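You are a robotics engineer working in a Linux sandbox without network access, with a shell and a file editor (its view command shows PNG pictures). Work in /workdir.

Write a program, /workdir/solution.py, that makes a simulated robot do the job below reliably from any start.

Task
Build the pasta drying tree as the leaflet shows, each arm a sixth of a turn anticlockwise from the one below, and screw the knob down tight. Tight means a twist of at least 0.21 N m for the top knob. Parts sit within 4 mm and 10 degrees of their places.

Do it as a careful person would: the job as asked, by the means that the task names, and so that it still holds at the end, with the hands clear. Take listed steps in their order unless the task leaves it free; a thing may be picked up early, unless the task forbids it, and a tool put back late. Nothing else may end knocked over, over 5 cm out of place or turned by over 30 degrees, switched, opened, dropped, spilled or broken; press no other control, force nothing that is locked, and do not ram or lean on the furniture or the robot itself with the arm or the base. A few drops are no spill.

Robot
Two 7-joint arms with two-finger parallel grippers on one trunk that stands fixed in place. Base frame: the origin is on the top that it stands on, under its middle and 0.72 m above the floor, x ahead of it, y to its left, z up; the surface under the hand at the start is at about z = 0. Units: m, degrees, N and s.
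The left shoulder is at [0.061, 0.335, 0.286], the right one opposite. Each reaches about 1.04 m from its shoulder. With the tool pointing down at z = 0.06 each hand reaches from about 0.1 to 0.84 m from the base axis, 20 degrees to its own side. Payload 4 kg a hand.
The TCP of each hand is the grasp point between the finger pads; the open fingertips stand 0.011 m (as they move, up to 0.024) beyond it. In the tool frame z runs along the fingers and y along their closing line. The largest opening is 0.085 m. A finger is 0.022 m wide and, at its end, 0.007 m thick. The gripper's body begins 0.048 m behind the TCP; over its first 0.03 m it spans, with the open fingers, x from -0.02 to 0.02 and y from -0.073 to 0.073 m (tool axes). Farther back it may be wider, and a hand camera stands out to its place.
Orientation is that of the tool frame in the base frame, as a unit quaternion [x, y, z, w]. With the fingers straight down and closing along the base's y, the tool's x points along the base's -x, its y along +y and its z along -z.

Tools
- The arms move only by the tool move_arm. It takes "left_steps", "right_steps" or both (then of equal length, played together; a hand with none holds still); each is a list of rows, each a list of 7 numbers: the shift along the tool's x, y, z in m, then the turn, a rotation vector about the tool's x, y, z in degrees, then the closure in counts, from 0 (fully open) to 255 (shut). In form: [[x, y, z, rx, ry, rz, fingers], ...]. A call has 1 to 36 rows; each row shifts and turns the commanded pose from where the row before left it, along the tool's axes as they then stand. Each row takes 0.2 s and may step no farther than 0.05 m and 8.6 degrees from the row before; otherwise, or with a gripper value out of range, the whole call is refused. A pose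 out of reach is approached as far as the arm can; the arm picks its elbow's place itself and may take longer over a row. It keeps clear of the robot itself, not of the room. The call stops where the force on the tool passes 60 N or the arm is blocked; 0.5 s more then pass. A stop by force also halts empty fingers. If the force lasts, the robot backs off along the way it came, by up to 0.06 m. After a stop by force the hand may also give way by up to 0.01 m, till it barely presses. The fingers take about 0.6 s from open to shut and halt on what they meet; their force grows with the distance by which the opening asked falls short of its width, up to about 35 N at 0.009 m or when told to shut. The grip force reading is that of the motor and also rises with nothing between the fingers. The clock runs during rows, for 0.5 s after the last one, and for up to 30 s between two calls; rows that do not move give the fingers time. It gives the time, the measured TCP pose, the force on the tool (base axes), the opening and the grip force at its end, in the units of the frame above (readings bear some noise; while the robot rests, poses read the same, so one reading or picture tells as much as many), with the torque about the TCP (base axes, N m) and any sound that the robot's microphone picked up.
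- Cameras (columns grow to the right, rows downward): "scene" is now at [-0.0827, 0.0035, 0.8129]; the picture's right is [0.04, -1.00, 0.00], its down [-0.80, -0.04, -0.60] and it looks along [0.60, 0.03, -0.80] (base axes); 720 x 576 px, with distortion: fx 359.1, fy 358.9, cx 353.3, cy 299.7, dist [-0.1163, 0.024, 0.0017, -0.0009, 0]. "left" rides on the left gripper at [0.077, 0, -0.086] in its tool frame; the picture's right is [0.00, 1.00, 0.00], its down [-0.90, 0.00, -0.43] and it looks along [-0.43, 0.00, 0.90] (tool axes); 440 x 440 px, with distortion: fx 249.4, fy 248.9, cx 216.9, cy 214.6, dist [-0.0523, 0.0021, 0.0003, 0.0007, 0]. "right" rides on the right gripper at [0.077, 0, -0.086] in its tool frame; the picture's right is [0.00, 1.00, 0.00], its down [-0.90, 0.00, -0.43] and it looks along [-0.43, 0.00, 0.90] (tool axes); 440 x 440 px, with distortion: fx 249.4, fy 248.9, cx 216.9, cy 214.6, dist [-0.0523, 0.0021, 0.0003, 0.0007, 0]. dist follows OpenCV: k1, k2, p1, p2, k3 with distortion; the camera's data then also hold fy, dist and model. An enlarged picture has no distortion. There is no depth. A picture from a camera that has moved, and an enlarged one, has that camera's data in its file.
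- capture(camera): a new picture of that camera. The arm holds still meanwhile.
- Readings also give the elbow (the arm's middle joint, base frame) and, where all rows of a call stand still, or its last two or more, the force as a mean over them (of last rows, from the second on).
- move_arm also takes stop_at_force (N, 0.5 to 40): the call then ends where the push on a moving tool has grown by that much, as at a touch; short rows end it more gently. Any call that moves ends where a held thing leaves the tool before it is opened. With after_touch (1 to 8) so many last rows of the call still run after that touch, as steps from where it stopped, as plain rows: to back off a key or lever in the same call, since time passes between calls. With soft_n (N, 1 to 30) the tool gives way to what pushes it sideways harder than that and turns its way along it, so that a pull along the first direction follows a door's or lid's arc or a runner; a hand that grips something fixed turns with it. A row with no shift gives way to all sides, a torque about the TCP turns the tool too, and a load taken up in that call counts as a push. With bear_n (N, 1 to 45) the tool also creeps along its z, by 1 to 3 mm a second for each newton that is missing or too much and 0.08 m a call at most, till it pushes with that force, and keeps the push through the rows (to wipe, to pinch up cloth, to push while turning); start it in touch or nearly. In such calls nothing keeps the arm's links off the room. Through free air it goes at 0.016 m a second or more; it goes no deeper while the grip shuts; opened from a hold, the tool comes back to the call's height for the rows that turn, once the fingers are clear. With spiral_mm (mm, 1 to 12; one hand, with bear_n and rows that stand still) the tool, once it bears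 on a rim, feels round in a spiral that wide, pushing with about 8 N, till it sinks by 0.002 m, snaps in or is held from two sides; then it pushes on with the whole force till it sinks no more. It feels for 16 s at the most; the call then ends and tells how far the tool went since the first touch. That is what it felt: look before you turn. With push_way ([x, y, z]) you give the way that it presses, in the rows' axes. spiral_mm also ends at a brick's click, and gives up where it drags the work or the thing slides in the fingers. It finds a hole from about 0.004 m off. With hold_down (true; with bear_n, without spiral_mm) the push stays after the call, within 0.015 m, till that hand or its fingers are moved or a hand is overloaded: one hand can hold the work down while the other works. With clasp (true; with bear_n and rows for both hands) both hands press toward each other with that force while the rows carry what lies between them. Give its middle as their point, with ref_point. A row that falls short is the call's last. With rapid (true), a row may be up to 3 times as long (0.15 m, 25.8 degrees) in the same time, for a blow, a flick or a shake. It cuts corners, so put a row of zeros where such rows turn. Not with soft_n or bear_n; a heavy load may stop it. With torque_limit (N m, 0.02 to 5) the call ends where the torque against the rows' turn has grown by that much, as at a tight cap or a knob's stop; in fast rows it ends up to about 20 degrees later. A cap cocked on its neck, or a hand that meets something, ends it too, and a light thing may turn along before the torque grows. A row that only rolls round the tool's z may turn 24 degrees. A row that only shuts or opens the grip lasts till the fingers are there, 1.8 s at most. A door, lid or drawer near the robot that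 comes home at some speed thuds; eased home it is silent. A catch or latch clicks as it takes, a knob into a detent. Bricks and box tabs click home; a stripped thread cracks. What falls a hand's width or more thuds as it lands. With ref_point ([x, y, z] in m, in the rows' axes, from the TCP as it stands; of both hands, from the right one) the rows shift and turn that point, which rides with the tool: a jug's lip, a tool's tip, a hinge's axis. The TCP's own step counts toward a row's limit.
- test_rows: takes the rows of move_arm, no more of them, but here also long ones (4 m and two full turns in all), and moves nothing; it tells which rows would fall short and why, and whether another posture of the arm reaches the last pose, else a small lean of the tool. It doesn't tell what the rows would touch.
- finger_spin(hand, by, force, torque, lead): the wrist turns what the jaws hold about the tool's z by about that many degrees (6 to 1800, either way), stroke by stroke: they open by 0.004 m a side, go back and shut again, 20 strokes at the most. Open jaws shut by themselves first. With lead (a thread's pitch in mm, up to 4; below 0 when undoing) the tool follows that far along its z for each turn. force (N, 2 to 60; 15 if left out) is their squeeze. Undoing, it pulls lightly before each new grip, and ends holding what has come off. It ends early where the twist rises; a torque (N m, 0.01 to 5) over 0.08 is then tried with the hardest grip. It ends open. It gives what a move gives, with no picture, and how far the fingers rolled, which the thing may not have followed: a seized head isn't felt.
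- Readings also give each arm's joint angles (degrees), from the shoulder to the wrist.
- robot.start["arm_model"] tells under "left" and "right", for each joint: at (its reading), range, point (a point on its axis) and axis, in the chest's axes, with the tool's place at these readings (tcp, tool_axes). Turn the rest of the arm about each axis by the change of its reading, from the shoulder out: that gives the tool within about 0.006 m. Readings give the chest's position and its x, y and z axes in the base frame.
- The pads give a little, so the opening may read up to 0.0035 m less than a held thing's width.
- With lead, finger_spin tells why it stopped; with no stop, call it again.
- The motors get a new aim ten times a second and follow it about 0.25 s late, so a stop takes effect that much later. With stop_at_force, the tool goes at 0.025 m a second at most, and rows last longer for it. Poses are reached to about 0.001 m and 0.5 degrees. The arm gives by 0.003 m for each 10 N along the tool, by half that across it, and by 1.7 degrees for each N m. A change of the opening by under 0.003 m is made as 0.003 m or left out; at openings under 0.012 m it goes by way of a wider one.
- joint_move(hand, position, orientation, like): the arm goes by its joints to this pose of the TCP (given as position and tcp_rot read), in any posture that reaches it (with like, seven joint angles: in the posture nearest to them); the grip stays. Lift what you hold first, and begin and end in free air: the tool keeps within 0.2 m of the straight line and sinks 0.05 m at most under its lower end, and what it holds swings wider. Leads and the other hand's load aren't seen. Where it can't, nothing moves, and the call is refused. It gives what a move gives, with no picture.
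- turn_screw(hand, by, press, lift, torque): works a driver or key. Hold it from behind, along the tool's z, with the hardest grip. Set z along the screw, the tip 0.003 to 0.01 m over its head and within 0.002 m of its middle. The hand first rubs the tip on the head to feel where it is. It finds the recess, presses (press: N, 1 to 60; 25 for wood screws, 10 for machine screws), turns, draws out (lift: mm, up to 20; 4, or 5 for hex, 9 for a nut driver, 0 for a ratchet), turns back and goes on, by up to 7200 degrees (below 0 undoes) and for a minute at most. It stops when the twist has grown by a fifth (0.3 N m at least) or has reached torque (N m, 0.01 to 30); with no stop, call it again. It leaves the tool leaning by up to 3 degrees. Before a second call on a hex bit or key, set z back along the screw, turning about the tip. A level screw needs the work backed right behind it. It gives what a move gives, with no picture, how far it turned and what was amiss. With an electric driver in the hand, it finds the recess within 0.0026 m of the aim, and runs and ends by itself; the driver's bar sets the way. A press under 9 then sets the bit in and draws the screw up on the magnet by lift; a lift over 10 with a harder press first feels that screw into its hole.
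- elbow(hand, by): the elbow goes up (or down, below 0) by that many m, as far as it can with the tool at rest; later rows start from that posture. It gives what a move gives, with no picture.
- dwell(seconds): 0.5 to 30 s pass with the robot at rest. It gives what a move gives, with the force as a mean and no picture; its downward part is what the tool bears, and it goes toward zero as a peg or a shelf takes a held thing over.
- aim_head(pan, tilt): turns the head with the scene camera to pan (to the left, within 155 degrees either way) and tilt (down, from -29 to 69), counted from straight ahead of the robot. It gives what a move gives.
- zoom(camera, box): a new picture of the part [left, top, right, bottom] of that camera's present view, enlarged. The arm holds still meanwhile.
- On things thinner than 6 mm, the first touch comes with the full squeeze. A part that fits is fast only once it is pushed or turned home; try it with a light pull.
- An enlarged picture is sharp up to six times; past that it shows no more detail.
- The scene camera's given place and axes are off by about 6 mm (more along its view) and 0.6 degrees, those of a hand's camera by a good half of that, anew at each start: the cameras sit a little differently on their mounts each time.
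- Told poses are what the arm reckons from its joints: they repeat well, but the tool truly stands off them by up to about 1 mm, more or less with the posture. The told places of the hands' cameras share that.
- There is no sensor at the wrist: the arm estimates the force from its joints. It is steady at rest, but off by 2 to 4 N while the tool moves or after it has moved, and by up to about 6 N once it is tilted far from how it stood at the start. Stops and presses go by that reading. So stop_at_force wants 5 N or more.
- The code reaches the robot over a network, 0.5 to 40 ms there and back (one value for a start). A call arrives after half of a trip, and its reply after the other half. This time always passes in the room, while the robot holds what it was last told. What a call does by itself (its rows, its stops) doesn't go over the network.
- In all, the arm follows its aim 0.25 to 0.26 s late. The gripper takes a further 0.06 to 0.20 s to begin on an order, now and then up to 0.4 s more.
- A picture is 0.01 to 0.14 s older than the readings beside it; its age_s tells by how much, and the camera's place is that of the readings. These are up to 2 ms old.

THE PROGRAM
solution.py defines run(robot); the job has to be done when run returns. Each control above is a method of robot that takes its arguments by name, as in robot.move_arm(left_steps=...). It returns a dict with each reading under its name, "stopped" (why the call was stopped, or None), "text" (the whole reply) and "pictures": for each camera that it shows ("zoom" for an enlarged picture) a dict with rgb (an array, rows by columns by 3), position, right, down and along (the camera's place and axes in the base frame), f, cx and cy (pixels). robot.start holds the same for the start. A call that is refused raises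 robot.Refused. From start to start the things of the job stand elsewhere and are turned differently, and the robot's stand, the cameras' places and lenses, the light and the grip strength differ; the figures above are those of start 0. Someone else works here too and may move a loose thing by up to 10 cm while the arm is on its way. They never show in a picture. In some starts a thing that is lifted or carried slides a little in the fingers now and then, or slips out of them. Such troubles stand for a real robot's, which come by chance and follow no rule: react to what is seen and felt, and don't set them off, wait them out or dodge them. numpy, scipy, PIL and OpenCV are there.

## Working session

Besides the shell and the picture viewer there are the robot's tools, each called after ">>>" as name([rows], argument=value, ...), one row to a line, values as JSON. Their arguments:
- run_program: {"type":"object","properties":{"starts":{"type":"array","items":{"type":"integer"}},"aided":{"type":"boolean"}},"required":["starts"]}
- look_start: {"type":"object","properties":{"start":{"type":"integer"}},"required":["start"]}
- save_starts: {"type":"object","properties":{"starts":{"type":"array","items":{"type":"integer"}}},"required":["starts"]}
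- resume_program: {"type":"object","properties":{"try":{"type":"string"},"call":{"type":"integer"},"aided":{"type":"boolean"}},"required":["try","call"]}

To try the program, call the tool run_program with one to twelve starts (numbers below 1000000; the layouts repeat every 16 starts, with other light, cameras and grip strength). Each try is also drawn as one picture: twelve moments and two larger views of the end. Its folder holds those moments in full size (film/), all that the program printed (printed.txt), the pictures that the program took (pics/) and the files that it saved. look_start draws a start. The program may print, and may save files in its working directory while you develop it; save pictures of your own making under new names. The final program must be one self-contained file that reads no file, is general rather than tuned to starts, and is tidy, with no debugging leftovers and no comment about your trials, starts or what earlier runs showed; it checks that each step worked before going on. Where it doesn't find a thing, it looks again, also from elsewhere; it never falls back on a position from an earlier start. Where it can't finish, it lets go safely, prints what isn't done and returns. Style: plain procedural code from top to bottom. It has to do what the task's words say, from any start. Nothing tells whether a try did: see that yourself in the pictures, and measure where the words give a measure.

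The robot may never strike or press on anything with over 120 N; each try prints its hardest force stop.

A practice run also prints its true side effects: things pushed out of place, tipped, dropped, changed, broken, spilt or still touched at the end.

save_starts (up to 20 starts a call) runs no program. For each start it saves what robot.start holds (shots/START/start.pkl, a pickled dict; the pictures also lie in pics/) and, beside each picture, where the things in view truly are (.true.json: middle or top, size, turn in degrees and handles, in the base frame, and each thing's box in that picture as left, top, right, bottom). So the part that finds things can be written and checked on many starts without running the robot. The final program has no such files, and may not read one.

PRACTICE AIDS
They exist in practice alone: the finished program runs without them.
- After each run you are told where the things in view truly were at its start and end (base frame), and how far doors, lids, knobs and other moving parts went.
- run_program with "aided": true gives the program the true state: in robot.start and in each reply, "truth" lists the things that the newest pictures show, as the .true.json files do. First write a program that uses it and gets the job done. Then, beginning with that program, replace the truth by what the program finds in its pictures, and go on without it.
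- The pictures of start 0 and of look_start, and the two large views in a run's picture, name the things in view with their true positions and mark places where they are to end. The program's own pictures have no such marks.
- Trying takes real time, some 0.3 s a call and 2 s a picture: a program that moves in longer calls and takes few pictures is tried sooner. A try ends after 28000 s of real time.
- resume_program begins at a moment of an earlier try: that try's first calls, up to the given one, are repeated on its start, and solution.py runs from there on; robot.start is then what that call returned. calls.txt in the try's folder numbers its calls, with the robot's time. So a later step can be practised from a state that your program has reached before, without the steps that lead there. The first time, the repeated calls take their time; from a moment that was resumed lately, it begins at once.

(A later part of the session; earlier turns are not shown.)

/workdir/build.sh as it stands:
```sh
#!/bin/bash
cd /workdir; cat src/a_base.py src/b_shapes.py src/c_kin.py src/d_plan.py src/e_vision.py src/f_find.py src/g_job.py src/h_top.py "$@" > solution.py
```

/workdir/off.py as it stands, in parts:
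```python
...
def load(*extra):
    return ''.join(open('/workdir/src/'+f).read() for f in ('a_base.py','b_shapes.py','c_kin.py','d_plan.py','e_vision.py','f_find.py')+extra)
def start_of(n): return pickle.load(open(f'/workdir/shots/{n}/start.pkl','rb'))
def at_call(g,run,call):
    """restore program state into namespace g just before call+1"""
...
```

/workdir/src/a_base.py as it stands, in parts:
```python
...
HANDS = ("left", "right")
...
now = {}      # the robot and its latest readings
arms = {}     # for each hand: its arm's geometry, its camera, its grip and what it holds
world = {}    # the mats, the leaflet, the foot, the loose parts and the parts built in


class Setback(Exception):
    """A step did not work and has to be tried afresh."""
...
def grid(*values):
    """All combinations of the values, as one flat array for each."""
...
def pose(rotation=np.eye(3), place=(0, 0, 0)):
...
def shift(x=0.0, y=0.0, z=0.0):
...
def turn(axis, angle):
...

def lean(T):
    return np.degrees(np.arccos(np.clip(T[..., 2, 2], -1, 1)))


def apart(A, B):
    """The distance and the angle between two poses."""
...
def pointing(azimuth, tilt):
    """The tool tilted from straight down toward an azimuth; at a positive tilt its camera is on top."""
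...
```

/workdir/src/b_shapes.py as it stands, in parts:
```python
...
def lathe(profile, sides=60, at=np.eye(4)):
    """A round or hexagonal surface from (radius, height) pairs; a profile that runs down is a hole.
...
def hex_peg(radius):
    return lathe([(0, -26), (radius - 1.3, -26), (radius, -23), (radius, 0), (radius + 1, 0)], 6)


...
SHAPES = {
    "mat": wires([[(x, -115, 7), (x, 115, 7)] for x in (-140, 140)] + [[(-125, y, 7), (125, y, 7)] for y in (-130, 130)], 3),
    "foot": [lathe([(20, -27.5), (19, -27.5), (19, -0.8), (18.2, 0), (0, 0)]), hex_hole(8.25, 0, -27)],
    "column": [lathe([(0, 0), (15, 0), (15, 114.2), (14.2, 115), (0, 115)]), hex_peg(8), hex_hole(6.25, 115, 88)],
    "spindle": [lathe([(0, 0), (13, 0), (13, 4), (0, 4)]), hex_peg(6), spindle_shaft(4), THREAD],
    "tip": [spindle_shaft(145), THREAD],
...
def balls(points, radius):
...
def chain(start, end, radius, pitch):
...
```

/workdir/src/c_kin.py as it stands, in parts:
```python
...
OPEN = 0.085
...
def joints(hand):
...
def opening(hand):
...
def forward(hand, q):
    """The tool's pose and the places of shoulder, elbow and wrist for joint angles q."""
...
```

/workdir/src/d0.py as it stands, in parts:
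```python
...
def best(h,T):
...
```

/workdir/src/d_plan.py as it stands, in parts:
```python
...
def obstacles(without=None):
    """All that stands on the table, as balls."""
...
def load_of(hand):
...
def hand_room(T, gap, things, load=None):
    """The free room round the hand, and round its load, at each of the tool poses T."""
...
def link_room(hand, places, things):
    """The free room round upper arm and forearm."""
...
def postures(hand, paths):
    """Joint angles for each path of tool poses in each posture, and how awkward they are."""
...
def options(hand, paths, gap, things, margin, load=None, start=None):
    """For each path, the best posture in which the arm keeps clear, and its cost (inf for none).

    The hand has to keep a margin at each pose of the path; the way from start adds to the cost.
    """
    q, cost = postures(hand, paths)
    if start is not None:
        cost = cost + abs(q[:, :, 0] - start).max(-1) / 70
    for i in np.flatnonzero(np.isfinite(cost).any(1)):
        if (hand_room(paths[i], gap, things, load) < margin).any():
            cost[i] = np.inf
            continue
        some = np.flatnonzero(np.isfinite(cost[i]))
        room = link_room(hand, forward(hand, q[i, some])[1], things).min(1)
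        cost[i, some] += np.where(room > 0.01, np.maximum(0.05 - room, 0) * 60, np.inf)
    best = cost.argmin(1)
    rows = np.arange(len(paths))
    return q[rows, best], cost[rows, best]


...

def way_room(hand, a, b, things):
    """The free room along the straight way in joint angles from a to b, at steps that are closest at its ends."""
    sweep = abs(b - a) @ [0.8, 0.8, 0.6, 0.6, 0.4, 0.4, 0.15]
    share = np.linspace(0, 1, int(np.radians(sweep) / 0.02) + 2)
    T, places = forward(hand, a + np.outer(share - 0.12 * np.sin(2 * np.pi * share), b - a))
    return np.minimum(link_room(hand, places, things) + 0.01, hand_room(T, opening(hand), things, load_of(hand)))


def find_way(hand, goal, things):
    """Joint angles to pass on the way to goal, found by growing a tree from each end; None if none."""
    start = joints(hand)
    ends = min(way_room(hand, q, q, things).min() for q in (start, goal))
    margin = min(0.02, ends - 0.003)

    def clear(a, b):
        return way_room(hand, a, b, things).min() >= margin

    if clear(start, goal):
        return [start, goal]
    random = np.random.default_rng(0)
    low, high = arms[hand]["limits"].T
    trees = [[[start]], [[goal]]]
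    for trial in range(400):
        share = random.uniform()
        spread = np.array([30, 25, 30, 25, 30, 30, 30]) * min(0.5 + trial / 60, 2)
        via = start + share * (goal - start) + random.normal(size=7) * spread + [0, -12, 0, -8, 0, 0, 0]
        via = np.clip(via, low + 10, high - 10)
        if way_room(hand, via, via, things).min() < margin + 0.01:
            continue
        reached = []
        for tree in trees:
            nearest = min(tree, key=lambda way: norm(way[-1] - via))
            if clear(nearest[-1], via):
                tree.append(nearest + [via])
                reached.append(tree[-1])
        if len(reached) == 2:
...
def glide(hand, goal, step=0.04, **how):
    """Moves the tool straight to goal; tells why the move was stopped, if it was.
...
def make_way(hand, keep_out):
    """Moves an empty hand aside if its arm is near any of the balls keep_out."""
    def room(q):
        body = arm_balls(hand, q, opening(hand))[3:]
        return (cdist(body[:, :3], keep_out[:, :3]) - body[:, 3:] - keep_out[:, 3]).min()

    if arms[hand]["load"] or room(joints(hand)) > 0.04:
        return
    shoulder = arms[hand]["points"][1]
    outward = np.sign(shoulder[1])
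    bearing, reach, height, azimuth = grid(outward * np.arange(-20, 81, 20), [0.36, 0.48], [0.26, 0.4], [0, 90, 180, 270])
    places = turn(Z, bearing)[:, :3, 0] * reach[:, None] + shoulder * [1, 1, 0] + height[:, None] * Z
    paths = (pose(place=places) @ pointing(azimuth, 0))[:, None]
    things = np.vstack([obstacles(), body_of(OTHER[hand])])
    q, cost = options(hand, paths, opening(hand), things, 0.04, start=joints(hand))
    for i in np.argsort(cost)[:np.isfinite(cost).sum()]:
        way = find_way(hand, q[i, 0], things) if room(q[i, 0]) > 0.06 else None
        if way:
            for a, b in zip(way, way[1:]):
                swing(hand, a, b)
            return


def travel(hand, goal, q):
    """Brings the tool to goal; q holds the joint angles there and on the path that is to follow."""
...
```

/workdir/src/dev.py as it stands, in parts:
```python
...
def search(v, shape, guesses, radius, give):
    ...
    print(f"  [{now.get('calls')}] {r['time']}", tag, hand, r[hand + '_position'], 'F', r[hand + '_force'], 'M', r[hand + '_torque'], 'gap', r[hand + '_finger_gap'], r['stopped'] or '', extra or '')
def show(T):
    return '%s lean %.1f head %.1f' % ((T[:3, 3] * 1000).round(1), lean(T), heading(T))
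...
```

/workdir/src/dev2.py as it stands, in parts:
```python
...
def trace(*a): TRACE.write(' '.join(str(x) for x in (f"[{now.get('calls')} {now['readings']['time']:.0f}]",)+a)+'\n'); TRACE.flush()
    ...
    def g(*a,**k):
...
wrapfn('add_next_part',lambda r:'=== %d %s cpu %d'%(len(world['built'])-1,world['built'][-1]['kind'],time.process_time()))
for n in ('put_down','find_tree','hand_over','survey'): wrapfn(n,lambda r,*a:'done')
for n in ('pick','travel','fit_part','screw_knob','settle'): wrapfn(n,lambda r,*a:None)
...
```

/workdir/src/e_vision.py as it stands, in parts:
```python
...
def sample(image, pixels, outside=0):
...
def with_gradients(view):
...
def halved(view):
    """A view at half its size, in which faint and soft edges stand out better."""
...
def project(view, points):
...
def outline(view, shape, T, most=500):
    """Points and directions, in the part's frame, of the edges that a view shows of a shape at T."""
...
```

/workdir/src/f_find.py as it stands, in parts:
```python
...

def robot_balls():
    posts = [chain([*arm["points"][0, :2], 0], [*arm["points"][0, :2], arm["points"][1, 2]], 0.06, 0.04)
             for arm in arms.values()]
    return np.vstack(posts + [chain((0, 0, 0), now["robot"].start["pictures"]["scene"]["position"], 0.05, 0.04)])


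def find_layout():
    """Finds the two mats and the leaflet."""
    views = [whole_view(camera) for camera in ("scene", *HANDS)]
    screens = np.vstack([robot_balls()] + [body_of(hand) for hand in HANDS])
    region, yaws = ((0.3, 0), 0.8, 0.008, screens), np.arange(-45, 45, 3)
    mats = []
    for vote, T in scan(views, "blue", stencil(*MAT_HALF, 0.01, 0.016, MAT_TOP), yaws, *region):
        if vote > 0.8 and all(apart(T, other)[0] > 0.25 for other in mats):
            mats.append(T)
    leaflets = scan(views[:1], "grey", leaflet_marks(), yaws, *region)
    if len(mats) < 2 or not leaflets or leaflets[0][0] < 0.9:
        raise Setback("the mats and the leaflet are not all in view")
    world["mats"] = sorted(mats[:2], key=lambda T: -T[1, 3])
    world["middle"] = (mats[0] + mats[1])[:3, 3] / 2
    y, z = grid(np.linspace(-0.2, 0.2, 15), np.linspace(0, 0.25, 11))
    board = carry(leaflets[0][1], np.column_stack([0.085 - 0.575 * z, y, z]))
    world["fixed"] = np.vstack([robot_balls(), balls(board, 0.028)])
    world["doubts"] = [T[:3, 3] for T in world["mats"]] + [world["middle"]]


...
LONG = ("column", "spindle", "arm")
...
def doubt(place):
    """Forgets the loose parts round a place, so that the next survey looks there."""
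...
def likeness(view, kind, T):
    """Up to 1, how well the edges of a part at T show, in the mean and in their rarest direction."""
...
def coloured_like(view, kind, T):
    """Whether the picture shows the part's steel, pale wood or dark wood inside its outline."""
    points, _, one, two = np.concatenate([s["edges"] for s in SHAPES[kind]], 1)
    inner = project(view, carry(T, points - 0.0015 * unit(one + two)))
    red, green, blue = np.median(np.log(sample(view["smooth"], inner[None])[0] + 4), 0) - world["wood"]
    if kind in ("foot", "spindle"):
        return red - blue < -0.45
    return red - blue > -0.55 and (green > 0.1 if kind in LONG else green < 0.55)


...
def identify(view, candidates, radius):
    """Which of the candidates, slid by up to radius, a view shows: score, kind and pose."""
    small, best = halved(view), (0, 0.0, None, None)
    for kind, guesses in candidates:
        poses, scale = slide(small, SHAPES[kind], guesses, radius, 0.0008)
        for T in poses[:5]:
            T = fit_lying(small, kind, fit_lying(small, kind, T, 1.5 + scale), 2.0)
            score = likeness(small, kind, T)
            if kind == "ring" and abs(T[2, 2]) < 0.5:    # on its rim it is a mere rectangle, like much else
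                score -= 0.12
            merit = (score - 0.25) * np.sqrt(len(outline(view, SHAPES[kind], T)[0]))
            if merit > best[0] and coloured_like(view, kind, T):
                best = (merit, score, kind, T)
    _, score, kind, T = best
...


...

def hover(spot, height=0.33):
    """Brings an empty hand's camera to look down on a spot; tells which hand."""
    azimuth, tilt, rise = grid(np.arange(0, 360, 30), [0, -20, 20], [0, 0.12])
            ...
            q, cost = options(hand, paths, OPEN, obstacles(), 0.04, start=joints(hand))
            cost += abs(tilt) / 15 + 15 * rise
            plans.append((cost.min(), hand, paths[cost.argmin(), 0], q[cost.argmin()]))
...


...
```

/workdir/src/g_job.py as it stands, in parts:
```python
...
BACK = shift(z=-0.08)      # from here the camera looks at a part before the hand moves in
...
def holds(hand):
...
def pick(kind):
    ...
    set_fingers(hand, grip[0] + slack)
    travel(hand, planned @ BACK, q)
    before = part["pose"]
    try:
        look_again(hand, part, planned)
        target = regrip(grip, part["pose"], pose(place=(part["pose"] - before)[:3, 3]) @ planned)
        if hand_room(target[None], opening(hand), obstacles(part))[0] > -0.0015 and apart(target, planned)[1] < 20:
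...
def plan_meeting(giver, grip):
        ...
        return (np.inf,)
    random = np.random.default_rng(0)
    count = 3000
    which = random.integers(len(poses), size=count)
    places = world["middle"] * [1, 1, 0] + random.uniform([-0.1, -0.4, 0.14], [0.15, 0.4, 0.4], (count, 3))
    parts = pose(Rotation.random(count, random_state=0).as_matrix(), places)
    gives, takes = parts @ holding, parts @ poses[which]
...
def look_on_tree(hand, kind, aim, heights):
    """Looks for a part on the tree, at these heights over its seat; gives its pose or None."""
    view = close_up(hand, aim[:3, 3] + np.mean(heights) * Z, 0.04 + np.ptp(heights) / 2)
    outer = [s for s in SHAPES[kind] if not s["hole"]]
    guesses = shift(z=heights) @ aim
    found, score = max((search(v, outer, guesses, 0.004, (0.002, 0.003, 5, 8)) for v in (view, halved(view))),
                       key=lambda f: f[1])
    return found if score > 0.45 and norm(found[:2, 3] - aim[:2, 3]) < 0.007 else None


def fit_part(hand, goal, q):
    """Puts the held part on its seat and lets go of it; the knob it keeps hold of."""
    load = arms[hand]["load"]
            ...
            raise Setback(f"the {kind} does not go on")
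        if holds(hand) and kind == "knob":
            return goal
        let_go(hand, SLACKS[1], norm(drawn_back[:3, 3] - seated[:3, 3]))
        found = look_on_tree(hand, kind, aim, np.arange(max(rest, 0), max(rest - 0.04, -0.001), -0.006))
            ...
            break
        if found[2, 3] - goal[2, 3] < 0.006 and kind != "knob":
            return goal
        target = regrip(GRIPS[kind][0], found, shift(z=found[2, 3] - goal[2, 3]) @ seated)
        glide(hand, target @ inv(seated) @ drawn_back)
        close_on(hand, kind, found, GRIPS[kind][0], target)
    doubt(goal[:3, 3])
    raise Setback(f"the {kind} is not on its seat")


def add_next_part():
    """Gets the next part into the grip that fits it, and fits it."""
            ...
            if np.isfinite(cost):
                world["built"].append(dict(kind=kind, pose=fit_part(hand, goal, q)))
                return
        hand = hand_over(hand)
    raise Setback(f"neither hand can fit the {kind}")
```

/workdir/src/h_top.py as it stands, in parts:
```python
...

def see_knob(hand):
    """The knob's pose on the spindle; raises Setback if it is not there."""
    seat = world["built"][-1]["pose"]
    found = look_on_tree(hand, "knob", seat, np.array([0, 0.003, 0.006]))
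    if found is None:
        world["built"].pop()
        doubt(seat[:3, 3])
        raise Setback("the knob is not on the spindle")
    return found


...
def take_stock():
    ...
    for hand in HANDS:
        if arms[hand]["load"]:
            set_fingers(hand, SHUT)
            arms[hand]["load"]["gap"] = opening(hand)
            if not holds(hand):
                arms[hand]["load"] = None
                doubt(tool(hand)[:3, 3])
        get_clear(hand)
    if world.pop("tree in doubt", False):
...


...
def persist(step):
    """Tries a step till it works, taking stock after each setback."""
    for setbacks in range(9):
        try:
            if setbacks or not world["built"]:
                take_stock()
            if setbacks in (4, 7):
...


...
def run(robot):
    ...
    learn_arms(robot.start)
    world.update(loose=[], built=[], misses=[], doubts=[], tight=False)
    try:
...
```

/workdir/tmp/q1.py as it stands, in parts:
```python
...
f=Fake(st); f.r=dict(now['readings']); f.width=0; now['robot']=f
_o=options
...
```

```bash
cd /workdir && cat >> tmp/q1.py <<'EOF'
print('-----')
at_call(globals(),'018_start45',86); f.r=dict(now['readings']); now['robot']=f
x, y = grid(np.arange(-0.52, 0.17, 0.04), np.arange(-0.58, 0.59, 0.04))
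un = world["middle"] + np.column_stack([x, y, 0 * x])
C,st=at_call(globals(),'018_start45',86)
print([ (c[1],np.round(c[2]['position'],2),np.round(c[2]['like'])) for c in C if c[0]==87])
for spot in ([0.08,-0.28,0],[0.12,-0.2,0],[0.0,-0.2,0],[0.16,-0.24,0],[0.04,-0.12,0]):
    at_call(globals(),'018_start45',86); f.r=dict(now['readings']); now['robot']=f
    azimuth, tilt, rise = grid(np.arange(0, 360, 30), [0, -20, 20], [0, 0.12])
    paths = (pose(place=np.array(spot)) @ pointing(azimuth, tilt) @ shift(-0.03, 0, -.33 - rise))[:, None]
    print(spot,[ (_o(h,paths,OPEN,obstacles(),.04,start=joints(h))[1]+abs(tilt)/15+15*rise).min() for h in HANDS])
EOF
python3 tmp/q1.py 2>&1 | sed 's/\([0-9]\.[0-9][0-9][0-9]\)[0-9]*/\1/g;s/np.float64//g' | sed -n '/-----/,$p'
```

```text
-----
[('joint_move', array([0.36, 0.07, 0.48]), array([ 33.,  -2., -16.,  81.,  10.,  82., -15.]))]
[0.08, -0.28, 0] [(2.299), (2.768)]
[0.12, -0.2, 0] [(1.066), (0.479)]
[0.0, -0.2, 0] [(1.543), (0.457)]
[0.16, -0.24, 0] [(1.150), (0.618)]
[0.04, -0.12, 0] [(1.784), (0.337)]
```

```bash
cd /workdir && cat > rep.py <<'EOF'
def rep(f,a,b,n=1):
    p='/workdir/src/'+f; s=open(p).read(); assert s.count(a)>=1,(f,a); assert n!=1 or s.count(a)==1,('many',f,a); open(p,'w').write(s.replace(a,b))
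def repdef(f,name,new):
    import re
    p='/workdir/src/'+f; s=open(p).read(); m=re.search(r'^def %s\(.*?(?=^\S|\Z)'%name,s,re.S|re.M); assert m,name
    old=m.group(0); tail=old[len(old.rstrip('\n')):]
    open(p,'w').write(s[:m.start()]+new.strip('\n')+tail+s[m.end():])
EOF
python3 - <<'EOF'
from rep import *
rep('a_base.py','''and the parts built in
''','''and the parts built in
dice = np.random.default_rng(0)
''')
rep('a_base.py','''def lean(T):
    return np.degrees(np.arccos(np.clip(T[..., 2, 2], -1, 1)))


''','')
rep('dev.py','def show(T):','''def lean(T): return np.degrees(np.arccos(np.clip(T[..., 2, 2], -1, 1)))
def show(T):''')
rep('b_shapes.py','''    return lathe([(0, -26), (radius - 1.3, -26), (radius, -23), (radius, 0), (radius + 1, 0)], 6)''',
'''    return dict(lathe([(0, -26), (radius - 1.3, -26), (radius, -23), (radius, 0), (radius + 1, 0)], 6), peg=True)''')
rep('d_plan.py','''    The hand has to keep a margin at each pose of the path; the way from start adds to the cost.
    """
    q, cost = postures(hand, paths)
''','''    The hand has to keep a margin at each pose of the path; the way from start adds to the cost.
    After setbacks the costs are stirred, so that the same plan is not made again.
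    """
    q, cost = postures(hand, paths)
    cost += dice.uniform(0, world["setbacks"] / 2, (len(paths), 1)) + dice.uniform(0, world["setbacks"] / 4, cost.shape[1])
''')
repdef('d_plan.py','way_room','''
def sweep(a, b):
    """At most how far any bit of an arm moves between joint angles a and b."""
    return np.radians(abs(b - a) @ [0.8, 0.8, 0.6, 0.6, 0.4, 0.4, 0.15])


def arm_room(hand, q, things):
    """The free room round an arm and its load at each of the joint angles q."""
    T, places = forward(hand, q)
    return np.minimum(link_room(hand, places, things) + 0.01, hand_room(T, opening(hand), things, load_of(hand)))
''')
rep('d_plan.py','''    ends = min(way_room(hand, q, q, things).min() for q in (start, goal))
    margin = min(0.02, ends - 0.003)

    def clear(a, b):
        return way_room(hand, a, b, things).min() >= margin

    if clear(start, goal):
        return [start, goal]
    random = np.random.default_rng(0)
''','''    ends = np.array([start, goal])
    end_room = arm_room(hand, ends, things)

    def clear(a, b):
        share = np.linspace(0, 1, int(sweep(a, b) / 0.02) + 2)
        q = a + np.outer(share - 0.12 * np.sin(2 * np.pi * share), b - a)    # the steps are finest at the ends
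        margin = (end_room - 0.003 + 0.03 * sweep(q[:, None], ends)).min(1)
        return (arm_room(hand, q, things) >= np.minimum(margin, 0.02)).all()

    if end_room[1] < -0.002:
        return None
    if clear(start, goal):
        return [start, goal]
''')
rep('d_plan.py','share = random.uniform()','share = dice.uniform()')
rep('d_plan.py','+ random.normal(size=7)','+ dice.normal(size=7)')
rep('d_plan.py','if way_room(hand, via, via, things).min() < margin + 0.01:','if arm_room(hand, via[None], things)[0] < 0.03:')
rep('d_plan.py','''        way = find_way(hand, q[i, 0], things) if room''','''        way = find_way(hand, q[i, 0], things) if room''')
rep('f_find.py','''    posts = [chain([*arm["points"][0, :2], 0], [*arm["points"][0, :2], arm["points"][1, 2]], 0.06, 0.04)
''','''    posts = [chain([*arm["points"][0, :2], 0], [*arm["points"][0, :2], arm["points"][1, 2] + above], 0.06, 0.04)
''')
rep('f_find.py','def robot_balls():','''def robot_balls(above=0.0):
    """The head's pole and the arms' posts, these up to so far above the shoulders."""''')
rep('f_find.py','np.vstack([robot_balls(), balls(board, 0.028)])','np.vstack([robot_balls(0.3), balls(board, 0.028)])')
rep('f_find.py','(green > 0.1 if kind in LONG','(green > -0.1 if kind in LONG')
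rep('f_find.py','''            score = likeness(small, kind, T)
''','''            score = likeness(small, kind, T) - 0.25 * (not coloured_like(view, kind, T))
''')
rep('f_find.py','if merit > best[0] and coloured_like(view, kind, T):','if merit > best[0]:')
rep('f_find.py','def hover(spot, height=0.33):','def hover(spot, height=0.33, tilts=(0, -20, 20), azimuths=range(0, 360, 30)):')
rep('f_find.py','grid(np.arange(0, 360, 30), [0, -20, 20], [0, 0.12])','grid(azimuths, tilts, [0, 0.12])')
rep('f_find.py','cost += abs(tilt) / 15 + 15 * rise','cost += abs(tilt - tilts[0]) / 15 + 15 * rise')
rep('g_job.py','''    random = np.random.default_rng(0)
    count = 3000
    which = random.integers(len(poses), size=count)
    places = world["middle"] * [1, 1, 0] + random.uniform(''','''    count = 3000
    which = dice.integers(len(poses), size=count)
    places = world["middle"] * [1, 1, 0] + dice.uniform(''')
rep('g_job.py','Rotation.random(count, random_state=0).as_matrix()','Rotation.from_quat(dice.normal(size=(count, 4))).as_matrix()')
rep('g_job.py','''    travel(hand, planned @ BACK, q)
    before = part["pose"]
    try:
''','''    before = part["pose"]
    try:
        travel(hand, planned @ BACK, q)
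''')
rep('g_job.py','if not s["hole"]]','if not s["hole"] and "peg" not in s]')
rep('g_job.py','search(v, outer, guesses, 0.004, (0.002, 0.003, 5, 8))','search(v, outer, guesses, 0.007, (0.002, 0.003, 5, 8))')
rep('g_job.py','aim[:2, 3]) < 0.007 else None','aim[:2, 3]) < 0.01 else None')
rep('g_job.py','''def fit_part(hand, goal, q):
    """Puts the held part on its seat and lets go of it; the knob it keeps hold of."""''','''def confirm_last():
    """Looks at the tree from both sides for the part fitted last; takes it off the list if it is not there."""
    kind, seat = world["built"][-1]["kind"], world["built"][-1]["pose"]
    for side in (1, -1):
        try:
            hand = hover(seat[:3, 3], 0.12, (50, 35, 65), side * np.arange(30, 151, 30))
        except Setback:
            continue
        found = look_on_tree(hand, kind, seat, np.array([0, 0.003, 0.006]))
        if found is not None and found[2, 3] - seat[2, 3] < 0.008:
            return
    world["built"].pop()
    doubt(seat[:3, 3])
    raise Setback(f"the {kind} is not on its seat")


def fit_part(hand, goal, q):
    """Puts the held part on its seat and lets go of it, but for the knob; gives its pose and whether it is seen there."""''')
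rep('g_job.py','''        if holds(hand) and kind == "knob":
            return goal
''','''        if holds(hand) and kind == "knob":
            return goal, True
''')
rep('g_job.py','''and kind != "knob":
            return goal
''','''and kind != "knob":
            return goal, True
''')
rep('g_job.py','''    doubt(goal[:3, 3])
    raise Setback(f"the {kind} is not on its seat")


def add_next''','''    if arms[hand]["load"]:
        glide(hand, over, step=0.01)
        raise Setback(f"the {kind} does not go down to its seat")
    return goal, False


def add_next''')
rep('g_job.py','''                world["built"].append(dict(kind=kind, pose=fit_part(hand, goal, q)))
                return
''','''                goal, seen = fit_part(hand, goal, q)
                world["built"].append(dict(kind=kind, pose=goal))
                return None if seen else confirm_last()
''')
repdef('h_top.py','see_knob','''
def see_knob(hand):
    """The knob's pose on the spindle, as a hand over it sees it."""
    found = look_on_tree(hand, "knob", world["built"][-1]["pose"], np.array([0, 0.003, 0.006]))
    if found is None:
        confirm_last()
        raise Setback("the knob can't be made out from above")
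    return found
''')
rep('h_top.py','''    for setbacks in range(9):
        try:
''','''    for setbacks in range(9):
        world["setbacks"] = setbacks
        try:
''')
rep('h_top.py','doubts=[], tight=False)','doubts=[], setbacks=0, tight=False)')
rep('dev2.py',"for n in ('put_down',","for n in ('put_down','confirm_last',")
EOF
cat > tmp/q1.py <<'EOF'
import sys; sys.path.insert(0,'/workdir')
from off import *
exec(load('g_job.py','h_top.py'))
np.set_printoptions(precision=1,suppress=True,linewidth=200)
for run,ids in (('018_start38',[82,83]),('018_start45',[93,94]),('018_start32',[45,49,53,57,79,83]),('018_start33',[38,42])):
    L=pickle.load(open(f'runs/{run}/log.pkl','rb'))
    for i in ids:
        l=L[i]; g=l['fits'][0]['guesses']; aim=g[-1]
        kind={45:'column',49:'spindle',53:'arm',57:'ring',79:'arm',83:'ring',42:'spindle'}.get(i,'column') if run[-2:] in('32','33') else 'column'
        close_up=lambda *a: with_gradients(l)
        outer=[s for s in SHAPES[kind] if not s["hole"] and "peg" not in s]; v=close_up()
        R=[search(x,outer,g,.007,(0.002,0.003,5,8)) for x in (v,halved(v))]
        F=[max(search(x,outer,shift(z=dz)@g,.007,(0.002,0.003,5,8))[1] for x in (v,halved(v))) for dz in (.014,)]
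        print(run,i,kind,[('%.2f'%s,(inv(aim)@T)[:3,3]*1000) for T,s in R],'one higher %.2f'%F[0])
EOF
python3 tmp/q1.py
```

```text
018_start38 82 column [('0.78', array([-1.5, -0.9, -1.6])), ('0.89', array([-0.9, -0.6, -1.6]))] one higher 0.52
018_start38 83 column [('0.80', array([-1.2, -0.7, -1.8])), ('0.86', array([-0.5, -0.3, -1.8]))] one higher 0.54
018_start45 93 column [('0.74', array([ 0.5, -0.4,  0.8])), ('0.74', array([-0.3, -0.2,  0.6]))] one higher 0.33
018_start45 94 column [('0.72', array([ 0.4, -0.4,  0.7])), ('0.74', array([-0.2, -0.2,  0.6]))] one higher 0.31
018_start32 45 column [('0.82', array([ 0.3, -0.3, -0.3])), ('0.87', array([ 0.5, -0.4,  0.1]))] one higher 0.33
018_start32 49 spindle [('0.79', array([ 0.1, -0.1, -0.2])), ('0.81', array([-0.2, -0.2, -0.2]))] one higher 0.31
018_start32 53 arm [('0.67', array([0.7, 0.2, 0.9])), ('0.65', array([1. , 0. , 1.8]))] one higher 0.52
018_start32 57 ring [('0.52', array([-0.1, -1.8,  2.4])), ('0.75', array([ 0.1, -0.2,  0.7]))] one higher 0.60
018_start32 79 arm [('0.70', array([3.4, 4.4, 0.7])), ('0.60', array([3.7, 4.3, 1.5]))] one higher 0.59
018_start32 83 ring [('0.74', array([-0.7,  0.2,  1.2])), ('0.73', array([-0.8,  0.3,  1.2]))] one higher 0.54
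018_start33 38 column [('0.88', array([-0.9,  0.6, -0.4])), ('0.83', array([-0.8,  0.7, -0.3]))] one higher 0.31
018_start33 42 spindle [('0.76', array([-0.1, -0.8,  0.1])), ('0.77', array([-0.4, -0.7,  0.1]))] one higher 0.53
```

```bash
cd /workdir && python3 - <<'EOF'
from rep import *
repdef('g_job.py','look_on_tree','''
def darker_than_below(view, T):
    """Whether the wall of a ring at T is darker than that of the hub under it, which has much the same outline."""
    eye = (inv(T) @ view["pose"])[:3, 3]
    angle, height = grid(np.degrees(np.arctan2(eye[1], eye[0])) + np.arange(-40, 41, 10), [-0.003, 0, 0.003])
    walls = [(T @ turn(Z, angle) @ shift(radius, 0, height - drop))[:, :3, 3] for radius, drop in ((0.0125, 0), (0.014, 0.014))]
    ring, hub = (np.median(sample(view["smooth"], project(view, wall)[None])[..., 1]) for wall in walls)
    return ring < 0.8 * hub


def look_on_tree(hand, kind, aim, heights):
    """Looks for a part on the tree, at these heights over its seat; gives its pose or None."""
    view = close_up(hand, aim[:3, 3] + np.mean(heights) * Z, 0.04 + np.ptp(heights) / 2)
    outer = [s for s in SHAPES[kind] if not s["hole"] and "peg" not in s]
    fits = [search(v, outer, shift(z=heights) @ aim, 0.007, (0.002, 0.003, 5, 8)) for v in (view, halved(view))]
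    for found, score in sorted(fits, key=lambda f: -f[1]):
        near = norm(found[:2, 3] - aim[:2, 3]) < 0.01
        if near and score > 0.5 and (kind != "ring" or found[2, 3] > aim[2, 3] + 0.006 or darker_than_below(view, found)):
            return found
    return None
''')
EOF
cat > tmp/q1.py <<'EOF'
import sys,re; sys.path.insert(0,'/workdir')
from off import *
exec(load('g_job.py','h_top.py').replace('return ring < 0.8 * hub','return round(float(ring/hub),2)'))
np.set_printoptions(precision=1,suppress=True,linewidth=200)
for run in ('018_start32','018_start33'):
    L=pickle.load(open(f'runs/{run}/log.pkl','rb'))
    for i,kind in re.findall(r'look_on_tree #(\d+) (ring|arm)',open(f'runs/{run}/trace.txt').read()):
        l=L[int(i)]; g=l['fits'][0]['guesses']; v=with_gradients(l)
        out=[]
        for k,gg in ((kind,g),('ring' if kind=='arm' else 'arm',shift(z=.014)@g@turn(Z,60))):
            outer=[s for s in SHAPES[k] if not s["hole"]]
            T,s=max([search(x,outer,gg,.007,(0.002,0.003,5,8)) for x in (v,halved(v))],key=lambda f:f[1])
            out.append('%s %.2f %s %s'%(k,s,(inv(gg[-1])@T)[:3,3]*1000,darker_than_below(v,T) if k=='ring' else ''))
        print(run[-2:],i,' | absent: '.join(out))
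EOF
python3 tmp/q1.py
```

```text
32 53 arm 0.67 [0.7 0.2 0.9]  | absent: ring 0.55 [ 2.2 -6.6 -1.2] 0.99
32 57 ring 0.75 [ 0.1 -0.2  0.7] 0.43 | absent: arm 0.25 [-4.  -2.9 -4.7] 
32 62 arm 0.64 [ 0.4 -0.3  2. ]  | absent: ring 0.63 [-0.9  5.8  0.1] 1.04
32 66 ring 0.79 [-1.2  0.6  1. ] 0.42 | absent: arm 0.24 [ 3.6  3.4 -5.6] 
32 71 arm 0.71 [0.4 1.1 2.6]  | absent: ring 0.62 [-2.8  5.1  0.1] 1.43
32 75 ring 0.77 [-2.5 -0.2  0.9] 0.43 | absent: arm 0.26 [ 2.2  5.2 -5.2] 
32 79 arm 0.70 [3.4 4.4 0.7]  | absent: ring 0.37 [ 6.1 -3.5  0.9] 1.32
32 83 ring 0.74 [-0.7  0.2  1.2] 0.45 | absent: arm 0.28 [ 3.1  3.7 -4.5] 
32 88 arm 0.68 [ 0.5 -0.1  1.6]  | absent: ring 0.54 [ 1.1 -6.4 -1.3] 1.35
32 92 ring 0.78 [0.1 0.  0.8] 0.46 | absent: arm 0.31 [ 5.6  0.7 -4.5] 
32 99 arm 0.78 [ 0.  -0.4  1.3]  | absent: ring 0.69 [ 4.4 -4.2 -0.8] 1.03
33 50 arm 0.67 [ 0.5 -0.4  1. ]  | absent: ring 0.56 [ 1.8 -6.7  0.5] 0.92
33 60 ring 0.75 [-0.4  0.  -0.2] 0.41 | absent: arm 0.28 [ 5.6  2.6 -6.3] 
33 64 arm 0.64 [ 0.6 -0.1  2.4]  | absent: ring 0.67 [-2.   5.9  2.2] 1.66
33 68 ring 0.71 [-2.7  0.2  0.6] 0.43 | absent: arm 0.32 [ 4.9  3.4 -5.9] 
33 73 arm 0.69 [1.6 2.3 1.1]  | absent: ring 0.60 [ 3.2 -6.1 -2.3] 1.41
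33 77 ring 0.76 [-2.4 -0.3  1.2] 0.44 | absent: arm 0.24 [ 4.2  1.2 -4.2] 
33 81 arm 0.71 [3.4 4.3 0.8]  | absent: ring 0.38 [ 5.8 -2.8 -0.9] 1.09
33 85 ring 0.76 [-1.3  0.6  0. ] 0.53 | absent: arm 0.30 [ 3.3  3.4 -5.2] 
33 90 arm 0.68 [0.7 0.  1.5]  | absent: ring 0.56 [ 3.2 -6.8  0.2] 0.96
33 97 ring 0.73 [ 0.3 -0.5  1.4] 0.54 | absent: arm 0.28 [-4.5 -2.8 -4.4] 
33 101 arm 0.76 [0.7 0.1 1.7]  | absent: ring 0.63 [ 1.8 -8.2  1.7] 1.14
```

```bash
cd /workdir && sed -i 's/return ring < 0.8 \* hub/return ring < 0.72 * hub/' src/g_job.py && ./build.sh && python3 chk.py | grep -v -e shadow -e 'unused local'; ./build.sh src/dev.py src/dev2.py && python3 -c "import solution" ; rm -f trace.txt
```

```text
unused set()
long lines [1229, 1278, 1403, 1425, 1526]
```

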